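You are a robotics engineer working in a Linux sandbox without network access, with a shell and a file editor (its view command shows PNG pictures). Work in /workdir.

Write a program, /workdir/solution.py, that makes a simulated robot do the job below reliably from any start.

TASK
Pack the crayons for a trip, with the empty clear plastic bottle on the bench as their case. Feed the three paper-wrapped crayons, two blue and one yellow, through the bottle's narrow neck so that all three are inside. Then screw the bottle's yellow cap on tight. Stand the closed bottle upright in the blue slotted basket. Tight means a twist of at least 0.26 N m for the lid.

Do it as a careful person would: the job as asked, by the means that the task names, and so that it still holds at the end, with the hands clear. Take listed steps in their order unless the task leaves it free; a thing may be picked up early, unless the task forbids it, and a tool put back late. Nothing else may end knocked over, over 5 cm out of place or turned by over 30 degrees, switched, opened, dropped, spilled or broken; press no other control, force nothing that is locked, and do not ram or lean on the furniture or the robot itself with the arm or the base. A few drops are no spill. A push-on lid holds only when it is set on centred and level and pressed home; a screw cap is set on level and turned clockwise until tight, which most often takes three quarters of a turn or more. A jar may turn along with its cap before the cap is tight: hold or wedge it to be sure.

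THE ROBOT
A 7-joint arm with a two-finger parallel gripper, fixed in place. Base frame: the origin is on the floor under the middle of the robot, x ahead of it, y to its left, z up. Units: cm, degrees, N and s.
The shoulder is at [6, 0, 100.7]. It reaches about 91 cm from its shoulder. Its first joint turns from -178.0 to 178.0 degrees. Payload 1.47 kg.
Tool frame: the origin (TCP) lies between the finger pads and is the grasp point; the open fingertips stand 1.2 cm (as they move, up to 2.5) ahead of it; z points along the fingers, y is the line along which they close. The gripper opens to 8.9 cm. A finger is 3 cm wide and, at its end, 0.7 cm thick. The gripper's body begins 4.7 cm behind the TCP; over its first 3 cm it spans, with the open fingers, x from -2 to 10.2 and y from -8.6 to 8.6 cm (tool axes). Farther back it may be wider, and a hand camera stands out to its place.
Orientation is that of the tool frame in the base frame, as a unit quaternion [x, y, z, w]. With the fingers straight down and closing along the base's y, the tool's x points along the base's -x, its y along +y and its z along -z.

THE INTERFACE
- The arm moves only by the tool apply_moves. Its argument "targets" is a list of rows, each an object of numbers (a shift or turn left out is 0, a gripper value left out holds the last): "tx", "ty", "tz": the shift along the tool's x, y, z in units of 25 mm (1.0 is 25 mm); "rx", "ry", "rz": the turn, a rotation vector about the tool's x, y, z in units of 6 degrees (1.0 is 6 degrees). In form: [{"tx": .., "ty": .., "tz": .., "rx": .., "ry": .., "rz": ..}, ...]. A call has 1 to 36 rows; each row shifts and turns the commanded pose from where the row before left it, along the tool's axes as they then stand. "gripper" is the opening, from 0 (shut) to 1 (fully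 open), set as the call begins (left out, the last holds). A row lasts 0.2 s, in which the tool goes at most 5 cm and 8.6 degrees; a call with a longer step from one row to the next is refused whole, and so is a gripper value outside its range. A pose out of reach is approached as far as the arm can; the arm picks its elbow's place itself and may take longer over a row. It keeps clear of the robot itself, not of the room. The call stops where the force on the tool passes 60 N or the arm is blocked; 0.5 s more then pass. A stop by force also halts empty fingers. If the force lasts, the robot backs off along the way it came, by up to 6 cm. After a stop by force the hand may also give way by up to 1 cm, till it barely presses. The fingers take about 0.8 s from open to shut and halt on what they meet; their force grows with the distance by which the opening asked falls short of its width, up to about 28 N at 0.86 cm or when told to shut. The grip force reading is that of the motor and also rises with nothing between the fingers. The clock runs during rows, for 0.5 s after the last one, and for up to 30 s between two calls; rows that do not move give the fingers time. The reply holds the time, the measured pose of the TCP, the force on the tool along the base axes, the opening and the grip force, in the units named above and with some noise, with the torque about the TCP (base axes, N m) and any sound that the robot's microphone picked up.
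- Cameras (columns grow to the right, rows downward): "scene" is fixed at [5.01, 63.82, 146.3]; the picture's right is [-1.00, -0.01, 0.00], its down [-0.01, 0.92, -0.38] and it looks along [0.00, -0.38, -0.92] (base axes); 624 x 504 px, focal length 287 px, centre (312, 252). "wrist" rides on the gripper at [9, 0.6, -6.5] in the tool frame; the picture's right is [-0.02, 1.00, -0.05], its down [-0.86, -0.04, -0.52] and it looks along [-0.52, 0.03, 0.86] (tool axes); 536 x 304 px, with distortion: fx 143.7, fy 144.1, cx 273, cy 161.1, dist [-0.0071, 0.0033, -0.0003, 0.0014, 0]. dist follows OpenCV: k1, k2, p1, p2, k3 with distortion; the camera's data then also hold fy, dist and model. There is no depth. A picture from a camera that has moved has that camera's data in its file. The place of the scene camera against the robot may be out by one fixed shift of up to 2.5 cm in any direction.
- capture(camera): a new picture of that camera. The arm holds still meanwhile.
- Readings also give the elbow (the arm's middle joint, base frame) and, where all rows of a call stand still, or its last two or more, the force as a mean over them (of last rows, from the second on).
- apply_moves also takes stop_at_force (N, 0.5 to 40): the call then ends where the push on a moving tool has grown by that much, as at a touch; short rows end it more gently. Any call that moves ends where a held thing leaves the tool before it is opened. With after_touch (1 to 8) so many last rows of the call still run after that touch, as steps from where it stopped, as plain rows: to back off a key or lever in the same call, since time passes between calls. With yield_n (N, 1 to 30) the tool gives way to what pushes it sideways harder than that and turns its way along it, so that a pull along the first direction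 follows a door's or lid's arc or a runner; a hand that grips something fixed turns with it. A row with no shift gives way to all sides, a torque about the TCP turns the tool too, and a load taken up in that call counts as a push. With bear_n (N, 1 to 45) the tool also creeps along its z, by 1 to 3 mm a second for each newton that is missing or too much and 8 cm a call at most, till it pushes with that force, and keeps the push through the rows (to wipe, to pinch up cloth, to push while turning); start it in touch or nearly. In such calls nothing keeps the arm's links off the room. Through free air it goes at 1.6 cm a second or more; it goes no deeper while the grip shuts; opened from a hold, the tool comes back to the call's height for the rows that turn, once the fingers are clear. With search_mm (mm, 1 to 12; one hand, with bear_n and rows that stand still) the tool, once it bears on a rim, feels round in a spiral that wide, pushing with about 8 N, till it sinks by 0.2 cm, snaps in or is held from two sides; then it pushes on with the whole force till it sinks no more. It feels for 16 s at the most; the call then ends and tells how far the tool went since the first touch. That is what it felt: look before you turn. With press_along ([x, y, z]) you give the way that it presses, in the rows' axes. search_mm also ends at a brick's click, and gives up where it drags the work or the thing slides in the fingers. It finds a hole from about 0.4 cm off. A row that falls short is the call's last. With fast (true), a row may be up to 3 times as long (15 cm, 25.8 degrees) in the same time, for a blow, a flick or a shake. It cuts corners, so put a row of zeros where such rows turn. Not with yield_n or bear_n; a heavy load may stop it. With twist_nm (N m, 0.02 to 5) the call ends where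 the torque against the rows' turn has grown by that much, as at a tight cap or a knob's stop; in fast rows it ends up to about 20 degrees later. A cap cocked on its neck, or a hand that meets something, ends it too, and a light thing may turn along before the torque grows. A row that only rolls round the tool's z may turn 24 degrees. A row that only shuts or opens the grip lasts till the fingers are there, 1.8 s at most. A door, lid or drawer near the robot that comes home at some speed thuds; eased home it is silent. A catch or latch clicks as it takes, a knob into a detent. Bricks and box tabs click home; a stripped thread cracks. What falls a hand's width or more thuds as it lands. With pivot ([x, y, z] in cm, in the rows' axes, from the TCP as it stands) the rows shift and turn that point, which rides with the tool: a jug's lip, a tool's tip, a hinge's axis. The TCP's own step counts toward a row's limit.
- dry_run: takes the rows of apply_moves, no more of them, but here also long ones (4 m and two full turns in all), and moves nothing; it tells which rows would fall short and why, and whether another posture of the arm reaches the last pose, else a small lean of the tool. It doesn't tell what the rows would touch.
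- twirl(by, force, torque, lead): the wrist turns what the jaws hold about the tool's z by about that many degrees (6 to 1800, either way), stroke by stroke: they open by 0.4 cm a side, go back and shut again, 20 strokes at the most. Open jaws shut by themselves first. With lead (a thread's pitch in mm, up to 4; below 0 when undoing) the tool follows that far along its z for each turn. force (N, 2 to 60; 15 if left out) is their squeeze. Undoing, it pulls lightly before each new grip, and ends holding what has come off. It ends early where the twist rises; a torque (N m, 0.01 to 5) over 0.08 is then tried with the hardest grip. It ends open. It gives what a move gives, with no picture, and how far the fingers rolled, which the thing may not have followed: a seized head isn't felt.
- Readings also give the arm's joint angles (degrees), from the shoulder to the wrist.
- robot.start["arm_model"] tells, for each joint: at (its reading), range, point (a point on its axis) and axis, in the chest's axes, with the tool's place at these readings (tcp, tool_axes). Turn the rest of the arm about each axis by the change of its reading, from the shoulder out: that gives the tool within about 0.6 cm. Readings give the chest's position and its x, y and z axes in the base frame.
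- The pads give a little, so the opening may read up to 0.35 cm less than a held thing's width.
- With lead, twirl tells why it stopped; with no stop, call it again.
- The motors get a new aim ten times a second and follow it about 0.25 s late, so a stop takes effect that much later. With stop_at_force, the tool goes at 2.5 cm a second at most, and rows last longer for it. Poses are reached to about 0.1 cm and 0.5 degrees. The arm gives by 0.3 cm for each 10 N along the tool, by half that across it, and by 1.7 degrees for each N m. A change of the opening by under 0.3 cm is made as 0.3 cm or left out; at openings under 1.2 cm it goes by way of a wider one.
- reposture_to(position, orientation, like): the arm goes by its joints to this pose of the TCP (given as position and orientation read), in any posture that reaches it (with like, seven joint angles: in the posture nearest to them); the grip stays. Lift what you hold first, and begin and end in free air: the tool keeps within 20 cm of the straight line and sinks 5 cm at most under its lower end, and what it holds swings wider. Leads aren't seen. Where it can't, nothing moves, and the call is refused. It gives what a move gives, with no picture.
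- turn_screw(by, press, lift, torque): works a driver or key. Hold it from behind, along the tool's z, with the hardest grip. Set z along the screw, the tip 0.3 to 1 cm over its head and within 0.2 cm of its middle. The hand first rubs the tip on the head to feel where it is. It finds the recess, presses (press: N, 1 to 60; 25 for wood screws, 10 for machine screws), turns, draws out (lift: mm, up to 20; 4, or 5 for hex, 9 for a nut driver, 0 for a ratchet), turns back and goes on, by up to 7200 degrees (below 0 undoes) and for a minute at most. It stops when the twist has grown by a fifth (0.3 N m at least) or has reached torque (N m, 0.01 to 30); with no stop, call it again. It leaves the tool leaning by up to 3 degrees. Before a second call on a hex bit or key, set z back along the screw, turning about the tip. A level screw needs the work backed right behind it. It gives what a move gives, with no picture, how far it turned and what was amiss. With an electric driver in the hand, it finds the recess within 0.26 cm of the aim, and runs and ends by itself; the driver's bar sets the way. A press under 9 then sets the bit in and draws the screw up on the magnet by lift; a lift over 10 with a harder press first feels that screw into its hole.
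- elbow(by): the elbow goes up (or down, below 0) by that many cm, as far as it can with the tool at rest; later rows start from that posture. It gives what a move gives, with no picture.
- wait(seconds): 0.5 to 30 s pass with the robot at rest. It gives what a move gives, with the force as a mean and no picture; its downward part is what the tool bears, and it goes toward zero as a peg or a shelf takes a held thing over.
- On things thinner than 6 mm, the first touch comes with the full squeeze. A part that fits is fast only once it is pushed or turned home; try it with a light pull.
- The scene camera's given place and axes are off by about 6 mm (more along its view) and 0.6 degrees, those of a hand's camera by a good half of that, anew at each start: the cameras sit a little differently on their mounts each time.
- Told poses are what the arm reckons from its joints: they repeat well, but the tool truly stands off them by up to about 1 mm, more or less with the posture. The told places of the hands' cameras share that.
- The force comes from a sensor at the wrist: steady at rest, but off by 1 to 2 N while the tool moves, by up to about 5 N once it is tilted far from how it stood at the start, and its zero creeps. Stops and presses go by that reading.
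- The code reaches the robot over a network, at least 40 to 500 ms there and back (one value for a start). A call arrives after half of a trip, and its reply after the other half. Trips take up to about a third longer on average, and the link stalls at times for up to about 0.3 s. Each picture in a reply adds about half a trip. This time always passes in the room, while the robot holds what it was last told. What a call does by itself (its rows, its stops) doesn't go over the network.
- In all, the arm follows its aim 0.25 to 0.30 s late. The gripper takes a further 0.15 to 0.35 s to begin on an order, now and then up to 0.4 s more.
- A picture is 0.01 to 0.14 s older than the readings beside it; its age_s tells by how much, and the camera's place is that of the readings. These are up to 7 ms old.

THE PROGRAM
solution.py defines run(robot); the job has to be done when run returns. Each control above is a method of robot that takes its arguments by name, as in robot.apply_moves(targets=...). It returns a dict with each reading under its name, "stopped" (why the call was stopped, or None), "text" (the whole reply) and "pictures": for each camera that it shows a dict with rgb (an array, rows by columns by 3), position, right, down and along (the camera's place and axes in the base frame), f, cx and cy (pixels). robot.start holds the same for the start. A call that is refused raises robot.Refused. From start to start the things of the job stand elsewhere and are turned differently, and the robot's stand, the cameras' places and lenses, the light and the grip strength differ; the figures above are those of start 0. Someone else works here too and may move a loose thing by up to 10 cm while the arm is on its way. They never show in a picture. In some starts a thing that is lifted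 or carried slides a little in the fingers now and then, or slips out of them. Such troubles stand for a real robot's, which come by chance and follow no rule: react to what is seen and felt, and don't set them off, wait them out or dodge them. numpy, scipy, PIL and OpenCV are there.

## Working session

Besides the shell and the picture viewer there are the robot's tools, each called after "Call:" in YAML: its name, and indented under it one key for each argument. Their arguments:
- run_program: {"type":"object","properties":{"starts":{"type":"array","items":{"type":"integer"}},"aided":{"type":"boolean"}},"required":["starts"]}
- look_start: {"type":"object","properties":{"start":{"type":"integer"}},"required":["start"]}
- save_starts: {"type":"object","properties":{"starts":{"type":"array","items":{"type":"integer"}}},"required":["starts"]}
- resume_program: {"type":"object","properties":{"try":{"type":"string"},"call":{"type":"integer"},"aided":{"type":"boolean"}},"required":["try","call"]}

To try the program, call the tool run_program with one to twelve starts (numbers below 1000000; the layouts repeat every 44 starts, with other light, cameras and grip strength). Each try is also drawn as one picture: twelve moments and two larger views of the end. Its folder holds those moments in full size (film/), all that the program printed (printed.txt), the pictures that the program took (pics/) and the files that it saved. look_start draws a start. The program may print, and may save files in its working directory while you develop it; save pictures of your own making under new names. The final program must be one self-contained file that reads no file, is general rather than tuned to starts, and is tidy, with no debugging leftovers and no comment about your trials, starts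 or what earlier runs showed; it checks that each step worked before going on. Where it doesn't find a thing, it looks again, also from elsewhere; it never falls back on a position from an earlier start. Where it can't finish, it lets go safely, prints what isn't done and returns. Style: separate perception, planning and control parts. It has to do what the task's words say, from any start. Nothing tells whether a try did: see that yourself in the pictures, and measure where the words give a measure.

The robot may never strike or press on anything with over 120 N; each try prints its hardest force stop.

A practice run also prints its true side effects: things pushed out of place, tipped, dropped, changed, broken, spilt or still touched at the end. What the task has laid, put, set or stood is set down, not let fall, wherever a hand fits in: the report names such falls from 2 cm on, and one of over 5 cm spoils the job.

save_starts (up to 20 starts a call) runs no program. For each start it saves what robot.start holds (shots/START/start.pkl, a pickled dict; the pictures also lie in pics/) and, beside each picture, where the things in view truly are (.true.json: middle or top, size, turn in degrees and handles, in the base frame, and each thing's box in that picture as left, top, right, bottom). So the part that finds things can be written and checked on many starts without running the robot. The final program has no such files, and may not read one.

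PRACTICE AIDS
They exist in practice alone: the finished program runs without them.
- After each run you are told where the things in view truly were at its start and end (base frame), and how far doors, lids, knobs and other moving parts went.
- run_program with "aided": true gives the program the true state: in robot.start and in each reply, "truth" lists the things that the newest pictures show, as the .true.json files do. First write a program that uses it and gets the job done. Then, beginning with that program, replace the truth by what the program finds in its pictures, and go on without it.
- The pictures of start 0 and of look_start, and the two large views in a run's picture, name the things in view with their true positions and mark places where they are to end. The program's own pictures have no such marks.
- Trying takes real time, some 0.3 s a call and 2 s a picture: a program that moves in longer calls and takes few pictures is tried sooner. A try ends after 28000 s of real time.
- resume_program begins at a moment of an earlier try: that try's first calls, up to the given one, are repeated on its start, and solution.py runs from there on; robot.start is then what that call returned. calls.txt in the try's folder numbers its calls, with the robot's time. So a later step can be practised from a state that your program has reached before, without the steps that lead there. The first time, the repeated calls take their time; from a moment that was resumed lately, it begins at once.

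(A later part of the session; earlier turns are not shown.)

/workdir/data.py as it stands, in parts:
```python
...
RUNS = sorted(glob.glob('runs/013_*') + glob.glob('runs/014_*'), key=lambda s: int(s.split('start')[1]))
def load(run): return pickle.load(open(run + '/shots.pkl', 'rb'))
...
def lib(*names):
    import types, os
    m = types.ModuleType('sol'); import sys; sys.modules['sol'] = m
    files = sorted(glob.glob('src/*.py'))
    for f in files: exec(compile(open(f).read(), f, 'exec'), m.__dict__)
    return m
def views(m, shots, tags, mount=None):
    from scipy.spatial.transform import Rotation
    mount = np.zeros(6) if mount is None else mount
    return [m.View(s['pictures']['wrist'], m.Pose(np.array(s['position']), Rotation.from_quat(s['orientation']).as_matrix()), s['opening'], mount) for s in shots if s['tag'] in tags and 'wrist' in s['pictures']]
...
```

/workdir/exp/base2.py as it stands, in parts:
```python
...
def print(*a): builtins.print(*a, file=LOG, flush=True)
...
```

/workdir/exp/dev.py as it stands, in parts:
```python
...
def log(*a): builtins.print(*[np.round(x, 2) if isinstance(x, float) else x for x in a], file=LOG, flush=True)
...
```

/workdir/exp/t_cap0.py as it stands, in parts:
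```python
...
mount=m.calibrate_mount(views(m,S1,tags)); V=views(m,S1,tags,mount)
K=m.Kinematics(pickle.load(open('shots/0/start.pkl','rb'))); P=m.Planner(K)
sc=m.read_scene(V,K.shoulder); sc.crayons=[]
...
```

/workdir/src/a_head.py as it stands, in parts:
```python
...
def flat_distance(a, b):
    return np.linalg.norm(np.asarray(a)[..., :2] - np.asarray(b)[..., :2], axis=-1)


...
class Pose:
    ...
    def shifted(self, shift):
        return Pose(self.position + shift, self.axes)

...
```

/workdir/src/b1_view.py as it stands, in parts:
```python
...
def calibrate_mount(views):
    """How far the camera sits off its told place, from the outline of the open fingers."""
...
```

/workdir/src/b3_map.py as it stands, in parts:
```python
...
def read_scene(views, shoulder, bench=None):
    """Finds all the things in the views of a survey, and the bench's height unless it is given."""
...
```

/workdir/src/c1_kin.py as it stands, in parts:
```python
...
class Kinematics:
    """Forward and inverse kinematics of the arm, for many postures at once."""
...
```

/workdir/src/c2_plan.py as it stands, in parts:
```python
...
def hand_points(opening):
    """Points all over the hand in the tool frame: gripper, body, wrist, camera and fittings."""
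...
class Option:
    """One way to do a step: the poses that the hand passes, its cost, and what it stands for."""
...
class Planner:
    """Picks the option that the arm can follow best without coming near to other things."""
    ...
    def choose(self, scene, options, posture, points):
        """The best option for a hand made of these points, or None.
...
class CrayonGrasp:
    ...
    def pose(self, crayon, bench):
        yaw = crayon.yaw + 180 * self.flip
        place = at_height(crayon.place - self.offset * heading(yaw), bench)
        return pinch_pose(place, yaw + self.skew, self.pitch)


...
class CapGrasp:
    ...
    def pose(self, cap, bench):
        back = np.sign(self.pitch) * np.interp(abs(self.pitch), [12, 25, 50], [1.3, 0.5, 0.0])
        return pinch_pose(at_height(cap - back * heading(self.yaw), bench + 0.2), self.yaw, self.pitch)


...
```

```bash
cd /workdir && cut -c1-190 $(ls -d runs/* | tail -1)/log.txt
```

```text
SCENE 76.04 Vessel(foot=array([54.91, 45.34, 76.04]), heights=(0, 21.0), radii=(7.0, 10.35)) ring [31.58 35.5  95.98] cap [41.44 39.7  76.69] [(array([52.81, 85.03, 75.97]), 178, 'yellow', 0
PLAN the cap CapGrasp(yaw=np.float64(300.0), pitch=50.0) 88.08 [ 73.97  38.9   -6.64  52.35 -38.36 117.85 118.08]
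 40 221.4 pick_cap>grip [ 66.87 -11.76 108.  ] F [ 0.8 -0.7  0.2] Mz 0.06 op 4.58  
 41 223.1 pick_cap>go_to>swing [ 65.56  11.83 108.95] F [ 0.8 -0.3  0.2] Mz 0.01 op 4.58 q[ 18  17  -3  78 -12  73  37] 
 42 224.9 pick_cap>go_to>swing [ 55.6   30.13 109.51] F [ 1.2 -0.8 -0.5] Mz -0.06 op 4.58 q[ 46  30  -4  58 -25  99  75] 
 43 227.5 pick_cap>go_to>swing [ 38.96  42.69 108.71] F [ 2.1 -1.7 -1. ] Mz -0.12 op 4.58 q[ 74  39  -7  51 -37 117 117] 
 44 230.8 pick_cap>go_to>move [38.83 42.65 83.11] F [ 2.  -1.5 -1.1] Mz -0.12 op 4.58  
 45 232.7 pick_cap>go_to>move [40.98 40.48 82.96] F [ 2.  -1.5 -1. ] Mz -0.12 op 4.58  
 46    shot 19 pick_cap>look 
CAP [41.64 39.57 76.69]
 47 234.4 pick_cap>settle>move [41.21 40.42 80.52] F [ 2.  -1.6 -1. ] Mz -0.12 op 4.58  
 48 235.4 pick_cap>settle>move [41.07 40.4  80.65] F [ 2.2 -1.4 -0.9] Mz -0.14 op 4.58  
 49 237.4 pick_cap>touch_down>move [41.1  40.38 79.05] F [ 2.1 -1.7 -1. ] Mz -0.12 op 4.58  
 50 239.3 pick_cap>grip [41.1  40.39 79.06] F [ 2.1 -1.7 -0.8] Mz -0.12 op 3.15  
HOLD [-1.68 -0.    2.69]
 51    shot 20 pick_cap>look  HELD lid [-1.23  0.02  2.36] tilt 0
LOW 78.49
PLAN a free spot Pose(position=array([39.74, 44.23, 78.9 ]), axes=array([[ 0.32, -0.87,  0.38],
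       [-0.56, -0.5 , -0.66],
       [ 0.77,  0.  , -0.64]])) 22.38 [ 76.28  42.69  -7.23  46.02 -37.59 121.41 118.18]
 52 242.1 go_to>withdraw>rise>move [41.08 40.3  82.93] F [ 2.2 -1.8 -1.3] Mz -0.14 op 3.15  
 53 244.2 lay_down>go_to>withdraw>move [38.96 42.66 83.04] F [ 2.3 -1.8 -1.3] Mz -0.13 op 3.15  
 54 246.8 lay_down>go_to>withdraw>move [ 38.93  42.65 108.71] F [ 2.4 -1.9 -1.7] Mz -0.14 op 3.15  
 55 247.8 lay_down>go_to>swing [ 36.79  44.24 108.74] F [ 2.3 -1.7 -1.1] Mz -0.14 op 3.15 q[ 77  42  -9  46 -36 120 117] 
 56 250.4 lay_down>go_to>move [36.74 44.3  82.97] F [ 2.2 -1.6 -0.6] Mz -0.12 op 3.15  
 57 251.6 lay_down>go_to>move [39.79 44.25 82.91] F [ 2.3 -1.8 -1.4] Mz -0.13 op 3.15  
 58 256.0 lay_down>touch_down>move [39.77 44.33 79.04] F [ 2.2 -1.9 -0.4] Mz -0.11 op 3.15  stopped in row 18: the force on the tool changed by as much as was asked; the commanded pose now l
 59 257.4 lay_down>grip [39.77 44.33 79.03] F [ 2.1 -1.9 -0.9] Mz -0.11 op 3.57  
 60 258.7 lay_down>grip [39.77 44.33 79.04] F [ 2.2 -1.9 -0.8] Mz -0.11 op 4.76  
 61 260.2 lay_down>rise>move [39.75 44.24 83.  ] F [ 2.1 -1.7 -1.1] Mz -0.13 op 4.76  
 62 261.2 lay_down>grip [39.77 44.24 83.01] F [ 2.2 -1.8 -1.1] Mz -0.13 op 4.76  
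 63    shot 21 lay_down>look 
PLAN the cap CapGrasp(yaw=np.float64(300.0), pitch=38.0) 8.51 [ 71.63  43.95  -5.39  38.45 -29.75 118.91 117.25]
 64 263.3 pick_cap>withdraw>move [36.74 44.18 82.94] F [ 2.2 -1.8 -1. ] Mz -0.14 op 4.76  
 65 265.8 pick_cap>withdraw>move [ 36.82  44.18 108.71] F [ 2.2 -1.9 -1.2] Mz -0.13 op 4.76  
 66 266.8 pick_cap>grip [ 36.83  44.16 108.66] F [ 2.2 -1.9 -1.1] Mz -0.12 op 4.76  
 67 267.9 pick_cap>go_to>swing [ 37.85  46.05 108.82] F [ 1.6 -1.2 -0.7] Mz -0.07 op 4.76 q[ 72  44  -8  38 -28 118 116] 
 68 270.5 pick_cap>go_to>move [37.85 46.03 83.11] F [ 1.6 -1.5 -0.5] Mz -0.06 op 4.76  
 69 272.4 pick_cap>go_to>move [39.94 43.97 83.16] F [ 1.6 -1.3 -0.5] Mz -0.07 op 4.76  
 70    shot 22 pick_cap>look 
CAP [40.3  43.43 76.69]
 71 274.1 pick_cap>settle>move [40.03 43.96 80.73] F [ 1.6 -1.4 -0.3] Mz -0.07 op 4.76  
 72 275.1 pick_cap>settle>move [39.94 44.   80.74] F [ 1.5 -1.4 -0.5] Mz -0.06 op 4.76  
 73 277.0 pick_cap>touch_down>move [39.93 43.95 79.16] F [ 1.6 -1.5 -0.5] Mz -0.06 op 4.76  
 74 278.9 pick_cap>grip [39.93 43.94 79.17] F [ 1.6 -1.4 -0.4] Mz -0.06 op 3.15  
HOLD [-1.42 -0.    2.85]
 75    shot 23 pick_cap>look  HELD lid [-1.06 -0.03  2.43] tilt 0
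LOW 22.46
 76 281.4 lay_down>move [39.9  43.99 80.66] F [ 1.7 -1.4 -0.8] Mz -0.07 op 3.15  
 77 282.3 lay_down>move [40.06 43.78 80.59] F [ 1.4 -1.5 -0.6] Mz -0.06 op 3.15  
 78 284.8 lay_down>touch_down>move [40.06 43.81 79.18] F [ 1.6 -1.6 -0.1] Mz -0.07 op 3.15  stopped in row 8: the force on the tool changed by as much as was asked; the commanded pose now li
 79 286.1 lay_down>grip [40.09 43.7  79.18] F [ 1.6 -1.4 -0.5] Mz -0.08 op 3.57  
 80 287.6 lay_down>grip [40.08 43.7  79.18] F [ 1.6 -1.4 -0.5] Mz -0.08 op 4.76  
 81 289.2 lay_down>rise>move [39.96 43.81 83.17] F [ 1.5 -1.5 -0.7] Mz -0.06 op 4.76  
 82 290.1 lay_down>grip [39.98 43.82 83.15] F [ 1.5 -1.7 -0.6] Mz -0.05 op 4.76  
 83    shot 24 lay_down>look 
PLAN the cap CapGrasp(yaw=np.float64(300.0), pitch=50.0) 9.07 [ 76.13  41.67  -7.16  47.71 -37.61 120.69 118.41]
 84 293.6 pick_cap>withdraw>move [ 37.76  45.8  108.77] F [ 1.6 -1.5 -0.5] Mz -0.07 op 4.76  
 85 294.5 pick_cap>grip [ 37.77  45.79 108.73] F [ 1.6 -1.4 -0.6] Mz -0.07 op 4.76  
 86 295.7 pick_cap>go_to>swing [ 36.95  44.02 108.76] F [ 1.8 -2.  -0.9] Mz -0.07 op 4.76 q[ 77  41  -9  47 -36 120 117] 
 87 298.2 pick_cap>go_to>move [36.94 43.95 82.95] F [ 2.  -1.9 -0.8] Mz -0.09 op 4.76  
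 88 299.4 pick_cap>go_to>move [39.9  43.97 82.96] F [ 2.  -2.  -0.9] Mz -0.1 op 4.76  
 89    shot 25 pick_cap>look 
CAP [40.35 43.17 76.69]
 90 301.1 pick_cap>settle>move [39.88 44.01 80.57] F [ 2.1 -2.  -0.6] Mz -0.1 op 4.76  
 91 302.0 pick_cap>settle>move [39.86 44.   80.58] F [ 2.2 -2.1 -0.6] Mz -0.11 op 4.76  
 92 304.0 pick_cap>touch_down>move [39.85 44.01 78.99] F [ 2.  -2.  -0.8] Mz -0.1 op 4.76  
 93 305.5 pick_cap>grip [39.84 44.01 79.  ] F [ 2.  -1.9 -0.8] Mz -0.1 op 3.15  
HOLD [-1.63 -0.    2.65]
 94    shot 26 pick_cap>look  HELD lid [-1.21 -0.08  2.3 ] tilt 0
LOW 22.47
 95 308.0 lay_down>move [39.82 44.07 80.58] F [ 1.9 -1.9 -1. ] Mz -0.1 op 3.15  
 96 309.0 lay_down>move [39.73 44.28 80.44] F [ 2.  -2.  -1.1] Mz -0.1 op 3.15  
 97 311.4 lay_down>touch_down>move [39.75 44.25 78.97] F [ 2.  -1.9 -0.5] Mz -0.09 op 3.15  stopped in row 8: the force on the tool changed by as much as was asked; the commanded pose now li
 98 313.1 lay_down>grip [39.75 44.26 78.97] F [ 2.  -1.9 -0.9] Mz -0.09 op 3.57  
 99 314.4 lay_down>grip [39.75 44.25 78.97] F [ 2.  -2.  -0.8] Mz -0.09 op 4.76  
100 316.0 lay_down>rise>move [39.72 44.25 82.98] F [ 1.8 -1.7 -0.8] Mz -0.09 op 4.76  
101 316.9 lay_down>grip [39.74 44.26 82.98] F [ 1.9 -2.  -0.8] Mz -0.08 op 4.76  
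102    shot 27 lay_down>look 
PLAN the cap CapGrasp(yaw=np.float64(300.0), pitch=38.0) 8.5 [ 71.7   43.84  -5.38  38.63 -29.72 118.89 117.36]
103 320.3 pick_cap>withdraw>move [ 36.69  44.26 108.72] F [ 1.8 -1.9 -0.5] Mz -0.09 op 4.76  
104 321.3 pick_cap>grip [ 36.69  44.28 108.7 ] F [ 2.  -2.  -0.9] Mz -0.09 op 4.76  
105 322.5 pick_cap>go_to>swing [ 37.79  46.11 108.82] F [ 1.5 -1.5 -0.5] Mz -0.05 op 4.76 q[ 72  43  -7  38 -28 118 117] 
106 325.1 pick_cap>go_to>move [37.74 46.12 83.13] F [ 1.6 -1.4 -0.4] Mz -0.05 op 4.76  
107 326.2 pick_cap>go_to>move [39.84 44.01 83.14] F [ 1.6 -1.5 -0.6] Mz -0.07 op 4.76  
108    shot 28 pick_cap>look 
CAP [40.22 43.37 76.69]
109 327.9 pick_cap>settle>move [39.91 43.94 80.69] F [ 1.4 -1.4 -0.5] Mz -0.05 op 4.76  
110 328.9 pick_cap>settle>move [39.91 43.95 80.73] F [ 1.4 -1.5 -0.6] Mz -0.05 op 4.76  
111 330.8 pick_cap>touch_down>move [39.88 43.93 79.19] F [ 1.6 -1.6 -0.5] Mz -0.06 op 4.76  
112 333.1 pick_cap>grip [39.97 43.93 79.2 ] F [ 1.6 -1.6 -0.5] Mz -0.06 op 3.15  
HOLD [-1.45  0.    2.87]
113    shot 29 pick_cap>look  HELD lid [-1.1  -0.02  2.44] tilt 0
LOW 22.43
114 335.5 lay_down>move [39.95 44.   80.75] F [ 1.5 -1.5 -0.6] Mz -0.06 op 3.15  
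115 336.5 lay_down>move [40.05 43.8  80.53] F [ 1.5 -1.4 -0.6] Mz -0.06 op 3.15  
116 338.8 lay_down>touch_down>move [40.07 43.82 79.21] F [ 1.4 -1.5 -0.2] Mz -0.04 op 3.15  stopped in row 8: the force on the tool changed by as much as was asked; the commanded pose now li
117 340.4 lay_down>grip [40.03 43.8  79.2 ] F [ 1.4 -1.5 -0.7] Mz -0.05 op 3.57  
118 341.7 lay_down>grip [40.03 43.8  79.2 ] F [ 1.5 -1.5 -0.6] Mz -0.06 op 4.76  
119 343.3 lay_down>rise>move [40.   43.81 83.22] F [ 1.5 -1.4 -0.7] Mz -0.07 op 4.76  
120 344.2 lay_down>grip [40.01 43.81 83.19] F [ 1.4 -1.4 -0.7] Mz -0.06 op 4.76  
121    shot 30 lay_down>look 
PLAN the cap CapGrasp(yaw=np.float64(300.0), pitch=38.0) 8.68 [ 71.58  42.49  -5.32  40.91 -29.66 117.99 117.72]
122 347.5 pick_cap>withdraw>move [ 37.68  45.85 108.83] F [ 1.4 -1.6 -1. ] Mz -0.05 op 4.76  
123 348.4 pick_cap>grip [ 37.71  45.83 108.82] F [ 1.4 -1.6 -0.7] Mz -0.05 op 4.76  
124 349.4 pick_cap>go_to>swing [ 37.85  45.82 108.79] F [ 1.5 -1.5 -0.7] Mz -0.06 op 4.76 q[ 72  42  -7  40 -28 117 117] 
125 352.1 pick_cap>go_to>move [37.87 45.84 83.1 ] F [ 1.4 -1.5 -0.6] Mz -0.06 op 4.76  
126 353.3 pick_cap>go_to>move [39.93 43.67 83.06] F [ 1.3 -1.6 -0.6] Mz -0.05 op 4.76  
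127    shot 31 pick_cap>look 
CAP [40.3  43.18 76.69]
128 355.0 pick_cap>settle>move [40.02 43.75 80.74] F [ 1.4 -1.5 -0.6] Mz -0.06 op 4.76  
129 355.9 pick_cap>settle>move [40.01 43.64 80.68] F [ 1.5 -1.4 -0.6] Mz -0.07 op 4.76  
130 357.9 pick_cap>touch_down>move [40.01 43.65 79.14] F [ 1.4 -1.5 -0.6] Mz -0.05 op 4.76  
131 360.0 pick_cap>grip [40.01 43.63 79.13] F [ 1.4 -1.5 -0.5] Mz -0.05 op 3.15  
HOLD [-1.48 -0.    2.76]
132    shot 32 pick_cap>look  HELD lid [-1.15 -0.02  2.31] tilt 0
LOW 22.61
133 362.4 lay_down>move [40.01 43.7  80.65] F [ 1.6 -1.3 -0.8] Mz -0.08 op 3.15  
134 363.4 lay_down>move [40.08 43.81 80.53] F [ 1.9 -1.1 -0.7] Mz -0.09 op 3.15  
135 365.8 lay_down>touch_down>move [40.06 43.82 79.12] F [ 1.5 -1.4 -0.1] Mz -0.06 op 3.15  stopped in row 8: the force on the tool changed by as much as was asked; the commanded pose now li
136 367.2 lay_down>grip [40.05 43.79 79.12] F [ 1.4 -1.3 -0.7] Mz -0.05 op 3.57  
137 368.5 lay_down>grip [40.06 43.78 79.12] F [ 1.6 -1.3 -0.6] Mz -0.07 op 4.76  
138 370.1 lay_down>rise>move [40.08 43.72 83.14] F [ 1.6 -1.3 -0.8] Mz -0.08 op 4.76  
139 371.0 lay_down>grip [40.07 43.74 83.1 ] F [ 1.6 -1.4 -0.8] Mz -0.08 op 4.76  
140    shot 33 lay_down>look 
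PLAN the cap CapGrasp(yaw=np.float64(300.0), pitch=38.0) 8.67 [ 71.55  43.02  -5.35  40.02 -29.7  118.29 117.51]
141 374.3 pick_cap>withdraw>move [ 37.96  45.79 108.79] F [ 1.5 -1.3 -0.9] Mz -0.08 op 4.76  
142 375.2 pick_cap>grip [ 37.96  45.79 108.78] F [ 1.6 -1.3 -0.8] Mz -0.07 op 4.76  
143 376.2 pick_cap>go_to>swing [ 37.86  45.91 108.89] F [ 1.4 -1.3 -0.9] Mz -0.06 op 4.76 q[ 72  43  -7  39 -28 118 117] 
144 378.8 pick_cap>go_to>move [37.88 45.93 83.13] F [ 1.5 -1.  -0.4] Mz -0.09 op 4.76  
145 379.9 pick_cap>go_to>move [39.96 43.79 83.04] F [ 1.4 -1.4 -0.8] Mz -0.06 op 4.76  
146    shot 34 pick_cap>look 
CAP [40.35 43.34 76.69]
147 381.6 pick_cap>settle>move [39.99 43.87 80.71] F [ 1.5 -1.2 -0.6] Mz -0.07 op 4.76  
148 382.5 pick_cap>settle>move [40.11 43.88 80.74] F [ 1.5 -1.5 -0.7] Mz -0.06 op 4.76  
149 384.5 pick_cap>touch_down>move [40.06 43.88 79.11] F [ 1.6 -1.4 -0.5] Mz -0.06 op 4.76  
150 386.6 pick_cap>grip [40.06 43.9  79.13] F [ 1.5 -1.3 -0.5] Mz -0.06 op 3.15  
HOLD [-1.4   0.    2.82]
151    shot 35 pick_cap>look  HELD lid [-1.08 -0.03  2.37] tilt 0
LOW 22.42
152 389.0 lay_down>move [40.04 44.   80.71] F [ 1.6 -1.4 -0.8] Mz -0.07 op 3.15  
153 390.0 lay_down>move [40.08 43.75 80.56] F [ 1.6 -1.3 -0.8] Mz -0.07 op 3.15  
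154 392.3 lay_down>touch_down>move [40.03 43.77 79.14] F [ 1.5 -1.3 -0.2] Mz -0.06 op 3.15  stopped in row 8: the force on the tool changed by as much as was asked; the commanded pose now li
155 394.0 lay_down>grip [40.03 43.77 79.14] F [ 1.5 -1.4 -0.7] Mz -0.06 op 3.57  
156 395.3 lay_down>grip [40.03 43.77 79.14] F [ 1.5 -1.4 -0.6] Mz -0.06 op 4.76  
157 396.9 lay_down>rise>move [40.01 43.72 83.17] F [ 1.4 -1.4 -0.9] Mz -0.06 op 4.76  
158 397.8 lay_down>grip [40.02 43.72 83.15] F [ 1.5 -1.5 -0.8] Mz -0.06 op 4.76  
159    shot 36 lay_down>look 
PLAN the cap CapGrasp(yaw=np.float64(300.0), pitch=50.0) 9.09 [ 76.15  41.59  -7.15  47.83 -37.6  120.66 118.46]
160 401.1 pick_cap>withdraw>move [ 37.99  45.83 108.76] F [ 1.4 -1.6 -1.1] Mz -0.05 op 4.76  
161 402.0 pick_cap>grip [ 38.01  45.81 108.8 ] F [ 1.5 -1.5 -0.8] Mz -0.05 op 4.76  
162 403.2 pick_cap>go_to>swing [ 36.87  44.   108.71] F [ 1.7 -2.1 -1.3] Mz -0.07 op 4.76 q[ 77  42 -10  47 -35 120 117] 
163 405.7 pick_cap>go_to>move [36.87 43.97 82.98] F [ 2.  -1.9 -0.6] Mz -0.09 op 4.76  
164 406.9 pick_cap>go_to>move [39.92 43.99 83.  ] F [ 1.9 -1.9 -1.1] Mz -0.09 op 4.76  
165    shot 37 pick_cap>look 
CAP [40.35 43.2  76.69]
166 408.6 pick_cap>settle>move [39.88 44.03 80.53] F [ 2.2 -1.9 -1.1] Mz -0.12 op 4.76  
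167 409.5 pick_cap>settle>move [39.85 44.03 80.66] F [ 2.1 -1.9 -0.9] Mz -0.1 op 4.76  
168 411.5 pick_cap>touch_down>move [39.87 44.08 79.08] F [ 2.  -1.7 -0.9] Mz -0.1 op 4.76  
169 413.1 pick_cap>grip [39.86 44.07 79.07] F [ 2.1 -1.9 -0.9] Mz -0.11 op 3.15  
HOLD [-1.69  0.    2.71]
170    shot 38 pick_cap>look  HELD lid [-1.24 -0.03  2.37] tilt 0
LOW 22.47
171 415.6 lay_down>move [39.85 44.13 80.55] F [ 2.1 -1.9 -1.4] Mz -0.11 op 3.15  
172 416.5 lay_down>move [39.73 44.23 80.29] F [ 2.1 -1.9 -1.1] Mz -0.1 op 3.15  
173 418.7 lay_down>touch_down>move [39.73 44.28 79.03] F [ 2.  -1.9 -0.7] Mz -0.1 op 3.15  stopped in row 7: the force on the tool changed by as much as was asked; the commanded pose now lie
174 420.4 lay_down>grip [39.69 44.29 79.04] F [ 1.9 -1.7 -1.1] Mz -0.1 op 3.57  
175 421.8 lay_down>grip [39.69 44.29 79.04] F [ 1.9 -1.8 -1.2] Mz -0.1 op 4.76  
176 423.3 lay_down>rise>move [39.8  44.23 83.02] F [ 2.  -2.  -1.1] Mz -0.11 op 4.76  
177 424.3 lay_down>grip [39.81 44.24 83.02] F [ 2.1 -1.9 -1.1] Mz -0.12 op 4.76  
178    shot 39 lay_down>look 
PLAN the cap CapGrasp(yaw=np.float64(300.0), pitch=38.0) 8.5 [ 71.68  43.82  -5.38  38.66 -29.73 118.87 117.35]
179 427.5 pick_cap>withdraw>move [ 36.84  44.2  108.61] F [ 2.1 -1.4 -2. ] Mz -0.12 op 4.76  
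180 428.5 pick_cap>grip [ 36.86  44.15 108.71] F [ 1.9 -1.9 -1.3] Mz -0.1 op 4.76  
181 429.8 pick_cap>go_to>swing [ 37.81  46.11 108.84] F [ 1.5 -1.5 -0.7] Mz -0.05 op 4.76 q[ 72  44  -7  37 -28 119 116] 
182 432.3 pick_cap>go_to>move [37.76 46.17 83.1 ] F [ 1.6 -1.1 -0.7] Mz -0.07 op 4.76  
183 433.5 pick_cap>go_to>move [39.84 43.98 83.17] F [ 1.5 -1.3 -0.8] Mz -0.07 op 4.76  
184    shot 40 pick_cap>look 
CAP [40.22 43.39 76.69]
185 435.2 pick_cap>settle>move [39.93 43.91 80.78] F [ 1.6 -1.3 -0.7] Mz -0.07 op 4.76  
186 436.1 pick_cap>settle>move [39.92 43.93 80.66] F [ 1.6 -1.3 -0.5] Mz -0.07 op 4.76  
187 438.1 pick_cap>touch_down>move [39.88 43.97 79.16] F [ 1.5 -1.3 -0.6] Mz -0.06 op 4.76  
188 439.8 pick_cap>grip [39.88 43.96 79.07] F [ 1.4 -1.1 -0.5] Mz -0.06 op 3.15  
HOLD [-1.35 -0.    2.79]
189    shot 41 pick_cap>look  HELD lid [-1.02  0.    2.34] tilt 0
LOW 22.42
190 442.2 lay_down>move [39.86 44.01 80.63] F [ 1.6 -1.2 -0.9] Mz -0.07 op 3.15  
191 443.2 lay_down>move [40.07 43.75 80.53] F [ 1.6 -1.4 -0.9] Mz -0.07 op 3.15  
192 445.7 lay_down>touch_down>move [40.09 43.73 79.07] F [ 1.4 -1.3 -0.3] Mz -0.06 op 3.15  stopped in row 8: the force on the tool changed by as much as was asked; the commanded pose now li
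193 447.1 lay_down>grip [40.09 43.73 79.07] F [ 1.6 -1.3 -0.8] Mz -0.07 op 3.57  
194 448.4 lay_down>grip [40.09 43.73 79.07] F [ 1.6 -1.3 -0.7] Mz -0.07 op 4.76  
195 450.0 lay_down>rise>move [40.06 43.73 83.06] F [ 1.4 -1.2 -0.8] Mz -0.06 op 4.76  
196 450.9 lay_down>grip [40.05 43.74 83.05] F [ 1.6 -1.2 -0.7] Mz -0.07 op 4.76  
197    shot 42 lay_down>look 
PLAN the cap CapGrasp(yaw=np.float64(300.0), pitch=50.0) 9.08 [ 76.1   41.62  -7.16  47.79 -37.62 120.64 118.4 ]
198 455.0 pick_cap>withdraw>move [ 37.88  45.72 108.77] F [ 1.7 -1.3 -0.5] Mz -0.08 op 4.76  
199 455.9 pick_cap>grip [ 37.88  45.72 108.8 ] F [ 1.5 -1.2 -0.5] Mz -0.07 op 4.76  
200 457.2 pick_cap>go_to>swing [ 36.92  43.96 108.67] F [ 2.1 -1.8 -1. ] Mz -0.11 op 4.76 q[ 77  41 -10  48 -35 119 117] 
201 459.8 pick_cap>go_to>move [36.94 43.98 82.91] F [ 2.2 -1.6 -0.7] Mz -0.12 op 4.76  
202 461.7 pick_cap>go_to>move [39.95 43.94 83.01] F [ 2.2 -1.8 -1. ] Mz -0.12 op 4.76  
203    shot 43 pick_cap>look 
CAP [40.38 43.21 76.69]
204 463.4 pick_cap>settle>move [39.86 44.03 80.55] F [ 2.  -1.7 -0.8] Mz -0.1 op 4.76  
205 464.3 pick_cap>settle>move [39.97 44.03 80.69] F [ 2.  -1.8 -1. ] Mz -0.09 op 4.76  
206 466.3 pick_cap>touch_down>move [39.97 44.07 79.09] F [ 2.1 -1.9 -0.8] Mz -0.11 op 4.76  
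207 467.6 pick_cap>grip [39.97 44.06 79.09] F [ 2.1 -1.8 -0.6] Mz -0.11 op 3.15  
HOLD [-1.72  0.    2.68]
208    shot 44 pick_cap>look  HELD lid [-1.25 -0.02  2.38] tilt 0
LOW 22.52
209 470.1 lay_down>move [39.96 44.03 80.61] F [ 2.  -1.8 -1.1] Mz -0.1 op 3.15  
210 471.0 lay_down>move [39.76 44.26 80.4 ] F [ 2.  -1.9 -0.8] Mz -0.09 op 3.15  
211 473.4 lay_down>touch_down>move [39.8  44.29 79.11] F [ 2.  -1.9 -0.6] Mz -0.09 op 3.15  stopped in row 8: the force on the tool changed by as much as was asked; the commanded pose now li
212 475.1 lay_down>grip [39.68 44.26 79.08] F [ 1.9 -1.9 -0.9] Mz -0.08 op 3.57  
213 476.4 lay_down>grip [39.68 44.26 79.08] F [ 2.  -1.9 -0.9] Mz -0.09 op 4.76  
214 478.0 lay_down>rise>move [39.74 44.19 83.15] F [ 2.1 -1.9 -1. ] Mz -0.1 op 4.76  
215 478.9 lay_down>grip [39.75 44.19 83.14] F [ 2.  -1.8 -0.8] Mz -0.1 op 4.76  
216    shot 45 lay_down>look 
PLAN the cap CapGrasp(yaw=np.float64(300.0), pitch=38.0) 8.51 [ 71.7   43.73  -5.37  38.81 -29.71 118.83 117.4 ]
217 482.2 pick_cap>withdraw>move [ 36.62  44.18 108.67] F [ 2.1 -1.9 -1.2] Mz -0.1 op 4.76  
218 483.1 pick_cap>grip [ 36.61  44.19 108.69] F [ 2.  -1.8 -1.1] Mz -0.1 op 4.76  
219 484.3 pick_cap>go_to>swing [ 37.71  46.09 108.89] F [ 1.6 -1.3 -0.7] Mz -0.07 op 4.76 q[ 72  44  -7  37 -28 119 116] 
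220 486.8 pick_cap>go_to>move [37.75 46.06 83.09] F [ 1.5 -1.5 -0.3] Mz -0.06 op 4.76  
221 488.0 pick_cap>go_to>move [39.83 43.98 83.09] F [ 1.4 -1.3 -0.6] Mz -0.05 op 4.76  
222    shot 46 pick_cap>look 
CAP [40.21 43.41 76.69]
223 489.7 pick_cap>settle>move [39.89 43.99 80.78] F [ 1.6 -1.5 -0.6] Mz -0.07 op 4.76  
224 490.6 pick_cap>settle>move [39.82 43.85 80.73] F [ 1.5 -1.4 -0.4] Mz -0.06 op 4.76  
225 492.6 pick_cap>touch_down>move [39.9  43.87 79.11] F [ 1.6 -1.5 -0.5] Mz -0.05 op 4.76  
226 494.4 pick_cap>grip [39.9  43.89 79.12] F [ 1.5 -1.5 -0.4] Mz -0.05 op 3.15  
HOLD [-1.42 -0.    2.79]
227    shot 47 pick_cap>look  HELD lid [-1.08 -0.    2.35] tilt 0
LOW 22.42
228 496.8 lay_down>move [39.89 43.96 80.6 ] F [ 1.7 -1.5 -0.6] Mz -0.07 op 3.15  
229 497.8 lay_down>move [40.02 43.73 80.59] F [ 1.5 -1.4 -0.5] Mz -0.06 op 3.15  
230 500.2 lay_down>touch_down>move [40.03 43.79 79.14] F [ 1.6 -1.6 -0.2] Mz -0.05 op 3.15  stopped in row 8: the force on the tool changed by as much as was asked; the commanded pose now li
231 501.6 lay_down>grip [40.03 43.79 79.13] F [ 1.6 -1.5 -0.5] Mz -0.06 op 3.57  
232 503.0 lay_down>grip [40.03 43.8  79.14] F [ 1.6 -1.4 -0.5] Mz -0.06 op 4.76  
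233 504.6 lay_down>rise>move [40.04 43.75 83.15] F [ 1.6 -1.3 -0.6] Mz -0.07 op 4.76  
234 505.5 lay_down>grip [40.04 43.75 83.11] F [ 1.6 -1.3 -0.8] Mz -0.07 op 4.76  
235    shot 48 lay_down>look 
PLAN the cap CapGrasp(yaw=np.float64(300.0), pitch=38.0) 8.66 [ 71.56  43.02  -5.35  40.02 -29.7  118.29 117.51]
236 508.8 pick_cap>withdraw>move [ 37.91  45.77 108.78] F [ 1.6 -1.1 -0.9] Mz -0.07 op 4.76  
237 509.8 pick_cap>grip [ 37.93  45.74 108.8 ] F [ 1.6 -1.6 -0.6] Mz -0.05 op 4.76  
238 510.8 pick_cap>go_to>swing [ 37.94  45.88 108.84] F [ 1.4 -1.4 -0.6] Mz -0.04 op 4.76 q[ 72  43  -8  39 -27 118 116] 
239 513.3 pick_cap>go_to>move [37.91 45.97 83.11] F [ 1.5 -1.1 -0.4] Mz -0.06 op 4.76  
240 514.5 pick_cap>go_to>move [39.95 43.78 83.11] F [ 1.4 -1.1 -0.5] Mz -0.06 op 4.76  
241    shot 49 pick_cap>look 
CAP [40.33 43.25 76.69]
242 516.2 pick_cap>settle>move [39.97 43.79 80.75] F [ 1.6 -1.2 -0.6] Mz -0.08 op 4.76  
243 517.1 pick_cap>settle>move [40.07 43.77 80.72] F [ 1.5 -1.4 -0.5] Mz -0.05 op 4.76  
244 519.1 pick_cap>touch_down>move [40.07 43.77 79.16] F [ 1.7 -1.6 -0.4] Mz -0.05 op 4.76  
245 521.2 pick_cap>grip [40.07 43.77 79.18] F [ 1.8 -1.5 -0.2] Mz -0.06 op 3.15  
HOLD [-1.48  0.    2.83]
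246    shot 50 pick_cap>look  HELD lid [-1.14 -0.05  2.39] tilt 0
LOW 22.42
247 523.6 lay_down>move [40.04 43.77 80.67] F [ 1.6 -1.3 -0.7] Mz -0.07 op 3.15  
248 524.5 lay_down>move [40.05 43.73 80.58] F [ 1.7 -1.3 -0.7] Mz -0.08 op 3.15  
249 526.9 lay_down>touch_down>move [40.09 43.76 79.2 ] F [ 1.6 -1.5  0.1] Mz -0.06 op 3.15  stopped in row 8: the force on the tool changed by as much as was asked; the commanded pose now li
250 528.6 lay_down>grip [39.97 43.77 79.17] F [ 1.7 -1.5 -0.4] Mz -0.06 op 3.57  
251 530.0 lay_down>grip [39.97 43.77 79.16] F [ 1.7 -1.7 -0.4] Mz -0.06 op 4.76  
252 531.5 lay_down>rise>move [39.99 43.7  83.23] F [ 1.8 -1.4 -0.5] Mz -0.07 op 4.76  
253 532.5 lay_down>grip [40.01 43.69 83.19] F [ 1.7 -1.5 -0.4] Mz -0.06 op 4.76  
254    shot 51 lay_down>look 
PLAN the cap CapGrasp(yaw=np.float64(300.0), pitch=38.0) 8.65 [ 71.56  42.94  -5.34  40.16 -29.7  118.25 117.55]
255 535.8 pick_cap>withdraw>move [ 37.81  45.75 108.82] F [ 1.6 -1.6 -0.5] Mz -0.06 op 4.76  
256 536.8 pick_cap>grip [ 37.79  45.74 108.79] F [ 1.8 -1.6 -0.5] Mz -0.06 op 4.76  
257 537.8 pick_cap>go_to>swing [ 37.91  45.89 108.84] F [ 1.5 -1.5 -0.5] Mz -0.05 op 4.76 q[ 72  43  -7  39 -28 118 116] 
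258 540.3 pick_cap>go_to>move [37.9  45.88 83.14] F [ 1.5 -1.5 -0.5] Mz -0.06 op 4.76  
259 541.5 pick_cap>go_to>move [40.01 43.79 83.16] F [ 1.5 -1.4 -0.6] Mz -0.05 op 4.76  
260    shot 52 pick_cap>look 
CAP [40.31 43.21 76.69]
261 543.2 pick_cap>settle>move [39.97 43.8  80.72] F [ 1.5 -1.7 -0.5] Mz -0.04 op 4.76  
262 544.1 pick_cap>settle>move [40.06 43.66 80.71] F [ 1.7 -1.4 -0.4] Mz -0.06 op 4.76  
263 546.1 pick_cap>touch_down>move [40.03 43.69 79.17] F [ 1.6 -1.5 -0.4] Mz -0.05 op 4.76  
264 548.2 pick_cap>grip [40.02 43.69 79.19] F [ 1.5 -1.5 -0.3] Mz -0.05 op 3.15  
HOLD [-1.5  -0.    2.82]
265    shot 53 pick_cap>look  HELD lid [-1.22 -0.05  2.34] tilt 0
LOW 22.42
266 550.6 lay_down>move [40.02 43.65 80.71] F [ 1.6 -1.5 -0.6] Mz -0.05 op 3.15  
267 551.5 lay_down>move [40.01 43.77 80.6 ] F [ 1.5 -1.6 -0.4] Mz -0.04 op 3.15  
268 554.0 lay_down>touch_down>move [40.02 43.82 79.18] F [ 1.7 -1.6 -0.1] Mz -0.05 op 3.15  stopped in row 8: the force on the tool changed by as much as was asked; the commanded pose now li
269 555.6 lay_down>grip [40.02 43.7  79.19] F [ 1.5 -1.5 -0.4] Mz -0.05 op 3.57  
270 557.0 lay_down>grip [40.02 43.7  79.18] F [ 1.5 -1.6 -0.5] Mz -0.05 op 4.76  
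271 558.5 lay_down>rise>move [40.01 43.68 83.19] F [ 1.5 -1.6 -0.5] Mz -0.05 op 4.76  
272 559.5 lay_down>grip [40.02 43.7  83.18] F [ 1.6 -1.5 -0.6] Mz -0.06 op 4.76  
273    shot 54 lay_down>look 
PLAN the cap CapGrasp(yaw=np.float64(300.0), pitch=38.0) 8.6 [ 71.61  43.04  -5.34  39.97 -29.69 118.34 117.55]
274 562.9 pick_cap>withdraw>move [ 37.78  45.69 108.88] F [ 1.7 -1.5 -0.4] Mz -0.06 op 4.76  
275 563.9 pick_cap>grip [ 37.79  45.68 108.86] F [ 1.5 -1.6 -0.5] Mz -0.05 op 4.76  
276 564.9 pick_cap>go_to>swing [ 37.84  45.99 108.88] F [ 1.8 -1.5 -0.1] Mz -0.07 op 4.76 q[ 72  43  -8  39 -27 118 116] 
277 567.4 pick_cap>go_to>move [37.83 45.99 83.16] F [ 1.9 -1.3 -0.4] Mz -0.09 op 4.76  
278 568.6 pick_cap>go_to>move [39.99 43.83 83.16] F [ 1.5 -1.4 -0.4] Mz -0.05 op 4.76  
279    shot 55 pick_cap>look 
CAP [40.28 43.29 76.69]
280 570.3 pick_cap>settle>move [39.97 43.82 80.7 ] F [ 1.6 -1.5 -0.4] Mz -0.05 op 4.76  
281 571.2 pick_cap>settle>move [39.96 43.83 80.72] F [ 1.6 -1.6 -0.6] Mz -0.04 op 4.76  
282 573.2 pick_cap>touch_down>move [39.95 43.87 79.16] F [ 1.5 -1.6 -0.5] Mz -0.04 op 4.76  
283 574.7 pick_cap>grip [40.   43.83 79.16] F [ 1.6 -1.6 -0.6] Mz -0.05 op 3.15  
HOLD [-1.45  0.    2.82]
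284    shot 56 pick_cap>look  HELD lid [-1.1   0.01  2.39] tilt 0
LOW 22.42
285 577.2 lay_down>move [40.01 43.89 80.65] F [ 1.5 -1.6 -0.8] Mz -0.06 op 3.15  
286 578.1 lay_down>move [40.02 43.75 80.5 ] F [ 1.5 -1.8 -0.6] Mz -0.04 op 3.15  
287 580.6 lay_down>touch_down>move [40.05 43.87 79.17] F [ 1.6 -1.7 -0.4] Mz -0.05 op 3.15  stopped in row 8: the force on the tool changed by as much as was asked; the commanded pose now li
288 581.9 lay_down>grip [40.04 43.75 79.16] F [ 1.7 -1.8 -0.5] Mz -0.05 op 3.57  
289 583.3 lay_down>grip [40.04 43.75 79.17] F [ 1.7 -1.8 -0.4] Mz -0.04 op 4.76  
290 584.9 lay_down>rise>move [39.99 43.76 83.21] F [ 1.6 -1.6 -0.6] Mz -0.06 op 4.76  
291 585.8 lay_down>grip [39.99 43.78 83.2 ] F [ 1.6 -1.6 -0.7] Mz -0.06 op 4.76  
292    shot 57 lay_down>look 
PLAN the cap CapGrasp(yaw=np.float64(300.0), pitch=38.0) 8.82 [ 71.54  42.83  -5.34  40.34 -29.7  118.17 117.57]
293 589.1 pick_cap>withdraw>move [ 37.94  45.83 108.89] F [ 1.8 -1.3 -1. ] Mz -0.07 op 4.76  
294 590.0 pick_cap>grip [ 37.97  45.81 108.88] F [ 1.6 -1.7 -0.7] Mz -0.05 op 4.76  
295 591.0 pick_cap>go_to>swing [ 37.84  45.89 108.88] F [ 1.7 -1.6 -0.7] Mz -0.06 op 4.76 q[ 72  42  -7  40 -28 117 117] 
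296 593.6 pick_cap>go_to>move [37.89 45.87 83.2 ] F [ 1.7 -1.6 -0.4] Mz -0.06 op 4.76  
297 594.7 pick_cap>go_to>move [39.92 43.72 83.12] F [ 1.7 -1.6 -0.5] Mz -0.05 op 4.76  
298    shot 58 pick_cap>look 
CAP [40.36 43.23 76.69]
299 596.4 pick_cap>settle>move [40.03 43.77 80.64] F [ 1.6 -1.7 -0.7] Mz -0.05 op 4.76  
300 597.4 pick_cap>settle>move [40.06 43.79 80.84] F [ 1.7 -1.6 -0.6] Mz -0.06 op 4.76  
301 599.3 pick_cap>touch_down>move [40.05 43.76 79.23] F [ 1.5 -1.6 -0.6] Mz -0.04 op 4.76  
302 601.4 pick_cap>grip [40.04 43.73 79.2 ] F [ 1.7 -1.5 -0.4] Mz -0.06 op 3.15  
HOLD [-1.47 -0.    2.86]
303    shot 59 pick_cap>look  HELD lid [-1.19 -0.02  2.36] tilt 0
LOW 22.43
304 603.8 lay_down>move [40.03 43.84 80.72] F [ 1.6 -1.4 -0.9] Mz -0.06 op 3.15  
305 604.7 lay_down>move [39.99 43.81 80.57] F [ 1.7 -1.7 -0.7] Mz -0.05 op 3.15  
306 607.0 lay_down>touch_down>move [40.02 43.78 79.24] F [ 1.5 -1.5  0. ] Mz -0.05 op 3.15  stopped in row 8: the force on the tool changed by as much as was asked; the commanded pose now li
307 608.7 lay_down>grip [40.01 43.78 79.24] F [ 1.7 -1.5 -0.6] Mz -0.06 op 3.57  
308 610.1 lay_down>grip [40.   43.75 79.22] F [ 1.7 -1.5 -0.7] Mz -0.06 op 4.76  
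309 611.6 lay_down>rise>move [40.   43.76 83.16] F [ 1.7 -1.7 -0.8] Mz -0.05 op 4.76  
310 612.6 lay_down>grip [40.   43.76 83.17] F [ 1.6 -1.6 -0.8] Mz -0.05 op 4.76  
311    shot 60 lay_down>look 
PLAN the cap CapGrasp(yaw=np.float64(300.0), pitch=38.0) 8.62 [ 71.57  42.97  -5.34  40.1  -29.7  118.27 117.54]
312 615.9 pick_cap>withdraw>move [ 37.85  45.91 108.8 ] F [ 1.5 -1.7 -1. ] Mz -0.05 op 4.76  
313 616.8 pick_cap>grip [ 37.89  45.87 108.85] F [ 1.7 -1.6 -0.7] Mz -0.07 op 4.76  
314 617.8 pick_cap>go_to>swing [ 37.89  45.87 108.85] F [ 1.6 -1.6 -0.7] Mz -0.06 op 4.76 q[ 72  42  -7  40 -28 117 116] 
315 620.4 pick_cap>go_to>move [37.85 45.94 83.15] F [ 1.4 -1.6 -0.5] Mz -0.05 op 4.76  
316 621.5 pick_cap>go_to>move [40.   43.82 83.15] F [ 1.9 -1.2 -0.6] Mz -0.09 op 4.76  
317    shot 61 pick_cap>look 
CAP [40.3  43.28 76.69]
318 623.2 pick_cap>settle>move [39.97 43.84 80.75] F [ 1.8 -1.5 -0.8] Mz -0.07 op 4.76  
319 624.1 pick_cap>settle>move [39.98 43.76 80.72] F [ 1.8 -1.6 -0.7] Mz -0.07 op 4.76  
320 626.1 pick_cap>touch_down>move [39.99 43.75 79.14] F [ 1.7 -1.5 -0.8] Mz -0.06 op 4.76  
321 628.2 pick_cap>grip [39.98 43.73 79.13] F [ 1.7 -1.4 -0.6] Mz -0.07 op 3.15  
HOLD [-1.47 -0.    2.77]
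322    shot 62 pick_cap>look  HELD lid [-1.14 -0.06  2.32] tilt 0
LOW 22.42
323 630.6 lay_down>move [39.89 43.76 80.65] F [ 1.8 -1.7 -0.9] Mz -0.08 op 3.15  
324 631.5 lay_down>move [40.02 43.76 80.54] F [ 1.6 -1.5 -0.7] Mz -0.07 op 3.15  
325 633.9 lay_down>touch_down>move [40.02 43.75 79.14] F [ 1.7 -1.6 -0.2] Mz -0.07 op 3.15  stopped in row 8: the force on the tool changed by as much as was asked; the commanded pose now li
326 635.6 lay_down>grip [40.02 43.75 79.14] F [ 1.8 -1.6 -0.7] Mz -0.07 op 3.57  
327 636.9 lay_down>grip [40.02 43.75 79.14] F [ 1.9 -1.5 -0.7] Mz -0.08 op 4.76  
328 638.6 lay_down>rise>move [40.02 43.74 83.19] F [ 1.9 -1.7 -0.9] Mz -0.07 op 4.76  
329 639.6 lay_down>grip [40.02 43.74 83.15] F [ 1.8 -1.4 -0.7] Mz -0.07 op 4.76  
330    shot 63 lay_down>look 
cpu 24.83
```

```bash
cd /workdir && cat > lg.py <<'E'
"""lg.py RUNGLOB [regex] [maxlines] : compact view of dev logs"""
import sys, glob, re
pat = sys.argv[2] if len(sys.argv) > 2 and sys.argv[2] else r'^(SETBACK|REFUSED|Traceback|\w*Error|END|TIGHT|NOTE)'
n = int(sys.argv[3]) if len(sys.argv) > 3 else 12
w = int(sys.argv[4]) if len(sys.argv) > 4 else 150
for r in sorted(glob.glob('runs/' + sys.argv[1] + ('' if 'start' in sys.argv[1] else '_*')), key=lambda s: (s[:8], int(s.split('start')[1]))):
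    L = [l.rstrip() for l in open(r + '/log.txt') if re.search(pat, l)]
    if L: print('==', r[5:], len(L))
    for l in L[:n]:
        l = re.sub(r'np\.float\d+\(([^)]*)\)', r'\1', l).replace('the force on the tool changed by as much as was asked', 'force').replace('; the commanded pose now', '|').split('| lie')[0]
        print(re.sub(r'\s+', ' ', l).replace('>move', '').replace('array', '')[:w])
E
cat > exp/t_plan.py <<'E'
import sys,time; sys.path.insert(0,'.')
from data import *
from dataclasses import replace
import os
m=lib()
K=m.Kinematics(pickle.load(open('shots/0/start.pkl','rb'))); P=m.Planner(K)
def scene_of(r):
    f='tmp/scene_'+r[5:]+'.pkl'
    if not os.path.exists(f):
        S=load(r); tags=('survey','survey>look'); S=[s for s in S if s['tag'] in tags]
        if int(r[5:8])>14: S=S[:19]
        mount=m.calibrate_mount(views(m,S,tags)); V=views(m,S,tags,mount)
        pickle.dump(m.read_scene(V,K.shoulder),open(f,'wb'))
    return pickle.load(open(f,'rb'))
if __name__=='__main__':
  for r in (sum([sorted(glob.glob('runs/'+a)) for a in sys.argv[1:]],[]) or RUNS):
    sc=scene_of(r); q=np.array([50,0,0,90,0,90,0.]); t0=time.time(); out=[]
    for c in sc.crayons[:3]:
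        s2=replace(sc,crayons=[o for o in sc.crayons if o is not c])
        a=P.choose(s2,[m.Option([p.shifted(m.HOVER*m.UP),p],g.cost,g) for g in m.CRAYON_GRASPS for p in [g.pose(c,sc.bench)]],q,m.hand_points(3.5))
        out.append('r%.0f '%m.flat_distance(c.place,K.shoulder)+('NONE' if not a else 'p%d o%d s%d =%.1f'%(a.label.pitch,a.label.offset,a.label.skew,a.cost)))
    a=P.choose(replace(sc,crayons=[],cap=None),[m.Option([p.shifted(m.HOVER*m.UP),p],g.cost,g) for g in m.CAP_GRASPS for p in [g.pose(sc.cap,sc.bench)]],q,m.hand_points(4.6))
    out.append('CAP b%.0f k%.0f '%(m.flat_distance(sc.cap,sc.ring),m.flat_distance(sc.cap,sc.basket.foot))+('NONE' if not a else 'p%d =%.1f'%(a.label.pitch,a.cost)))
    print(r[14:].ljust(4),'%.0fs'%(time.time()-t0),' | '.join(out),'| bottle r%.0f'%m.flat_distance(sc.ring,K.shoulder))
E
python3 exp/t_plan.py
```

```text
0    2s r67 p35 o2 s0 =1.0 | r44 p35 o2 s0 =1.0 | r59 p45 o2 s0 =2.2 | CAP b11 k15 p50 =86.3 | bottle r44
2    1s r61 p25 o2 s0 =2.3 | r74 p25 o2 s0 =2.1 | r84 NONE | CAP b10 k23 p0 =1.9 | bottle r49
5    2s r66 p55 o2 s0 =2.2 | r54 p35 o2 s0 =0.6 | r36 p35 o2 s0 =0.4 | CAP b13 k21 p25 =5.3 | bottle r32
9    2s r57 p35 o2 s0 =2.0 | r41 p25 o2 s0 =3.9 | r36 p45 o2 s-20 =5.4 | CAP b14 k16 p38 =7.4 | bottle r49
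12   2s r53 NONE | r63 p25 o2 s0 =2.5 | r50 p45 o2 s0 =2.1 | CAP b15 k16 p50 =6.0 | bottle r49
13   2s r49 p25 o2 s0 =1.3 | r40 p35 o2 s0 =1.6 | r62 p45 o2 s0 =1.6 | CAP b15 k14 p-12 =9.9 | bottle r42
16   2s r44 p35 o2 s0 =0.6 | r66 p45 o2 s0 =3.1 | r56 p55 o2 s0 =1.9 | CAP b11 k16 p50 =8.0 | bottle r38
17   2s r58 p12 o0 s0 =10.8 | r47 p35 o2 s20 =4.9 | r79 p45 o2 s20 =7.9 | CAP b17 k17 p0 =4.1 | bottle r46
22   2s r55 p35 o2 s0 =2.5 | r51 p25 o2 s0 =2.4 | r63 p45 o2 s0 =3.0 | CAP b39 k15 p50 =6.1 | bottle r66
23   2s r47 p35 o2 s0 =9.3 | r46 p35 o2 s0 =0.7 | r43 p35 o2 s0 =5.0 | CAP b8 k19 p50 =6.9 | bottle r55
30   2s r63 p25 o2 s0 =1.6 | r66 p12 o2 s20 =42.2 | r79 p45 o2 s0 =6.3 | CAP b12 k16 p50 =7.6 | bottle r57
36   2s r71 p55 o2 s60 =16.2 | r53 p35 o2 s0 =0.8 | r63 p35 o2 s0 =0.5 | CAP b18 k19 p0 =0.5 | bottle r52
37   1s r68 p45 o2 s0 =7.9 | r42 p35 o2 s0 =0.6 | r82 p35 o0 s-40 =18.8 | CAP b9 k17 p50 =8.6 | bottle r44
39   2s r49 p35 o2 s0 =0.6 | r73 p25 o2 s0 =1.8 | r38 p35 o2 s0 =0.5 | CAP b11 k17 p0 =2.5 | bottle r50
```

Call:
run_program:
  starts: [39]
  aided: true

```text
start 39: the program ran to its end; ended at 505 s after 329 calls; force stops 0; side effects: none; picture: runs/020_start39/film.png
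truly, at the start (base frame, cm): crayon middle [16.3, 37.2, 75.5], turned -29.0 degrees; crayon middle [0.6, 73.2, 75.5], turned -67.0 degrees; crayon middle [6.1, 49.0, 75.5], turned -40.0 degrees; water bottle middle [28.4, 45.2, 85.7], turned -73.0 degrees; blue waste basket top [52.4, 30.0, 75.4], turned 30.0 degrees; lid middle [38.0, 38.8, 75.7], turned 38.0 degrees; waste basket middle [52.4, 30.0, 85.6], turned 30.0 degrees
truly, at the end (base frame, cm): crayon middle [16.3, 37.2, 75.5], turned -29.0 degrees; bottle top [52.2, 29.9, 75.9], turned -112.0 degrees; crayon middle [0.6, 73.2, 75.5], turned -67.0 degrees; crayon middle [6.1, 49.0, 75.5], turned -40.0 degrees; water bottle middle [52.2, 29.9, 86.1], turned -112.0 degrees; blue waste basket top [52.4, 30.0, 75.4], turned 30.0 degrees; lid middle [52.2, 29.9, 96.5], turned -84.0 degrees; waste basket middle [52.4, 30.0, 85.6], turned 30.0 degrees; paper ball middle [61.8, 18.0, 77.1], turned 33.0 degrees; paper ball middle [49.8, 45.7, 77.3], turned -80.0 degrees; orange peel middle [75.3, 31.5, 75.6], turned 99.0 degrees; orange peel middle [46.1, 53.0, 75.8], turned 6.0 degrees; kitchen roll middle [86.6, 42.0, 87.2], turned 46.0 degrees; lid middle [80.8, 55.3, 86.7], turned 121.0 degrees; paper cup middle [60.6, 63.4, 80.3], turned 26.0 degrees
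```

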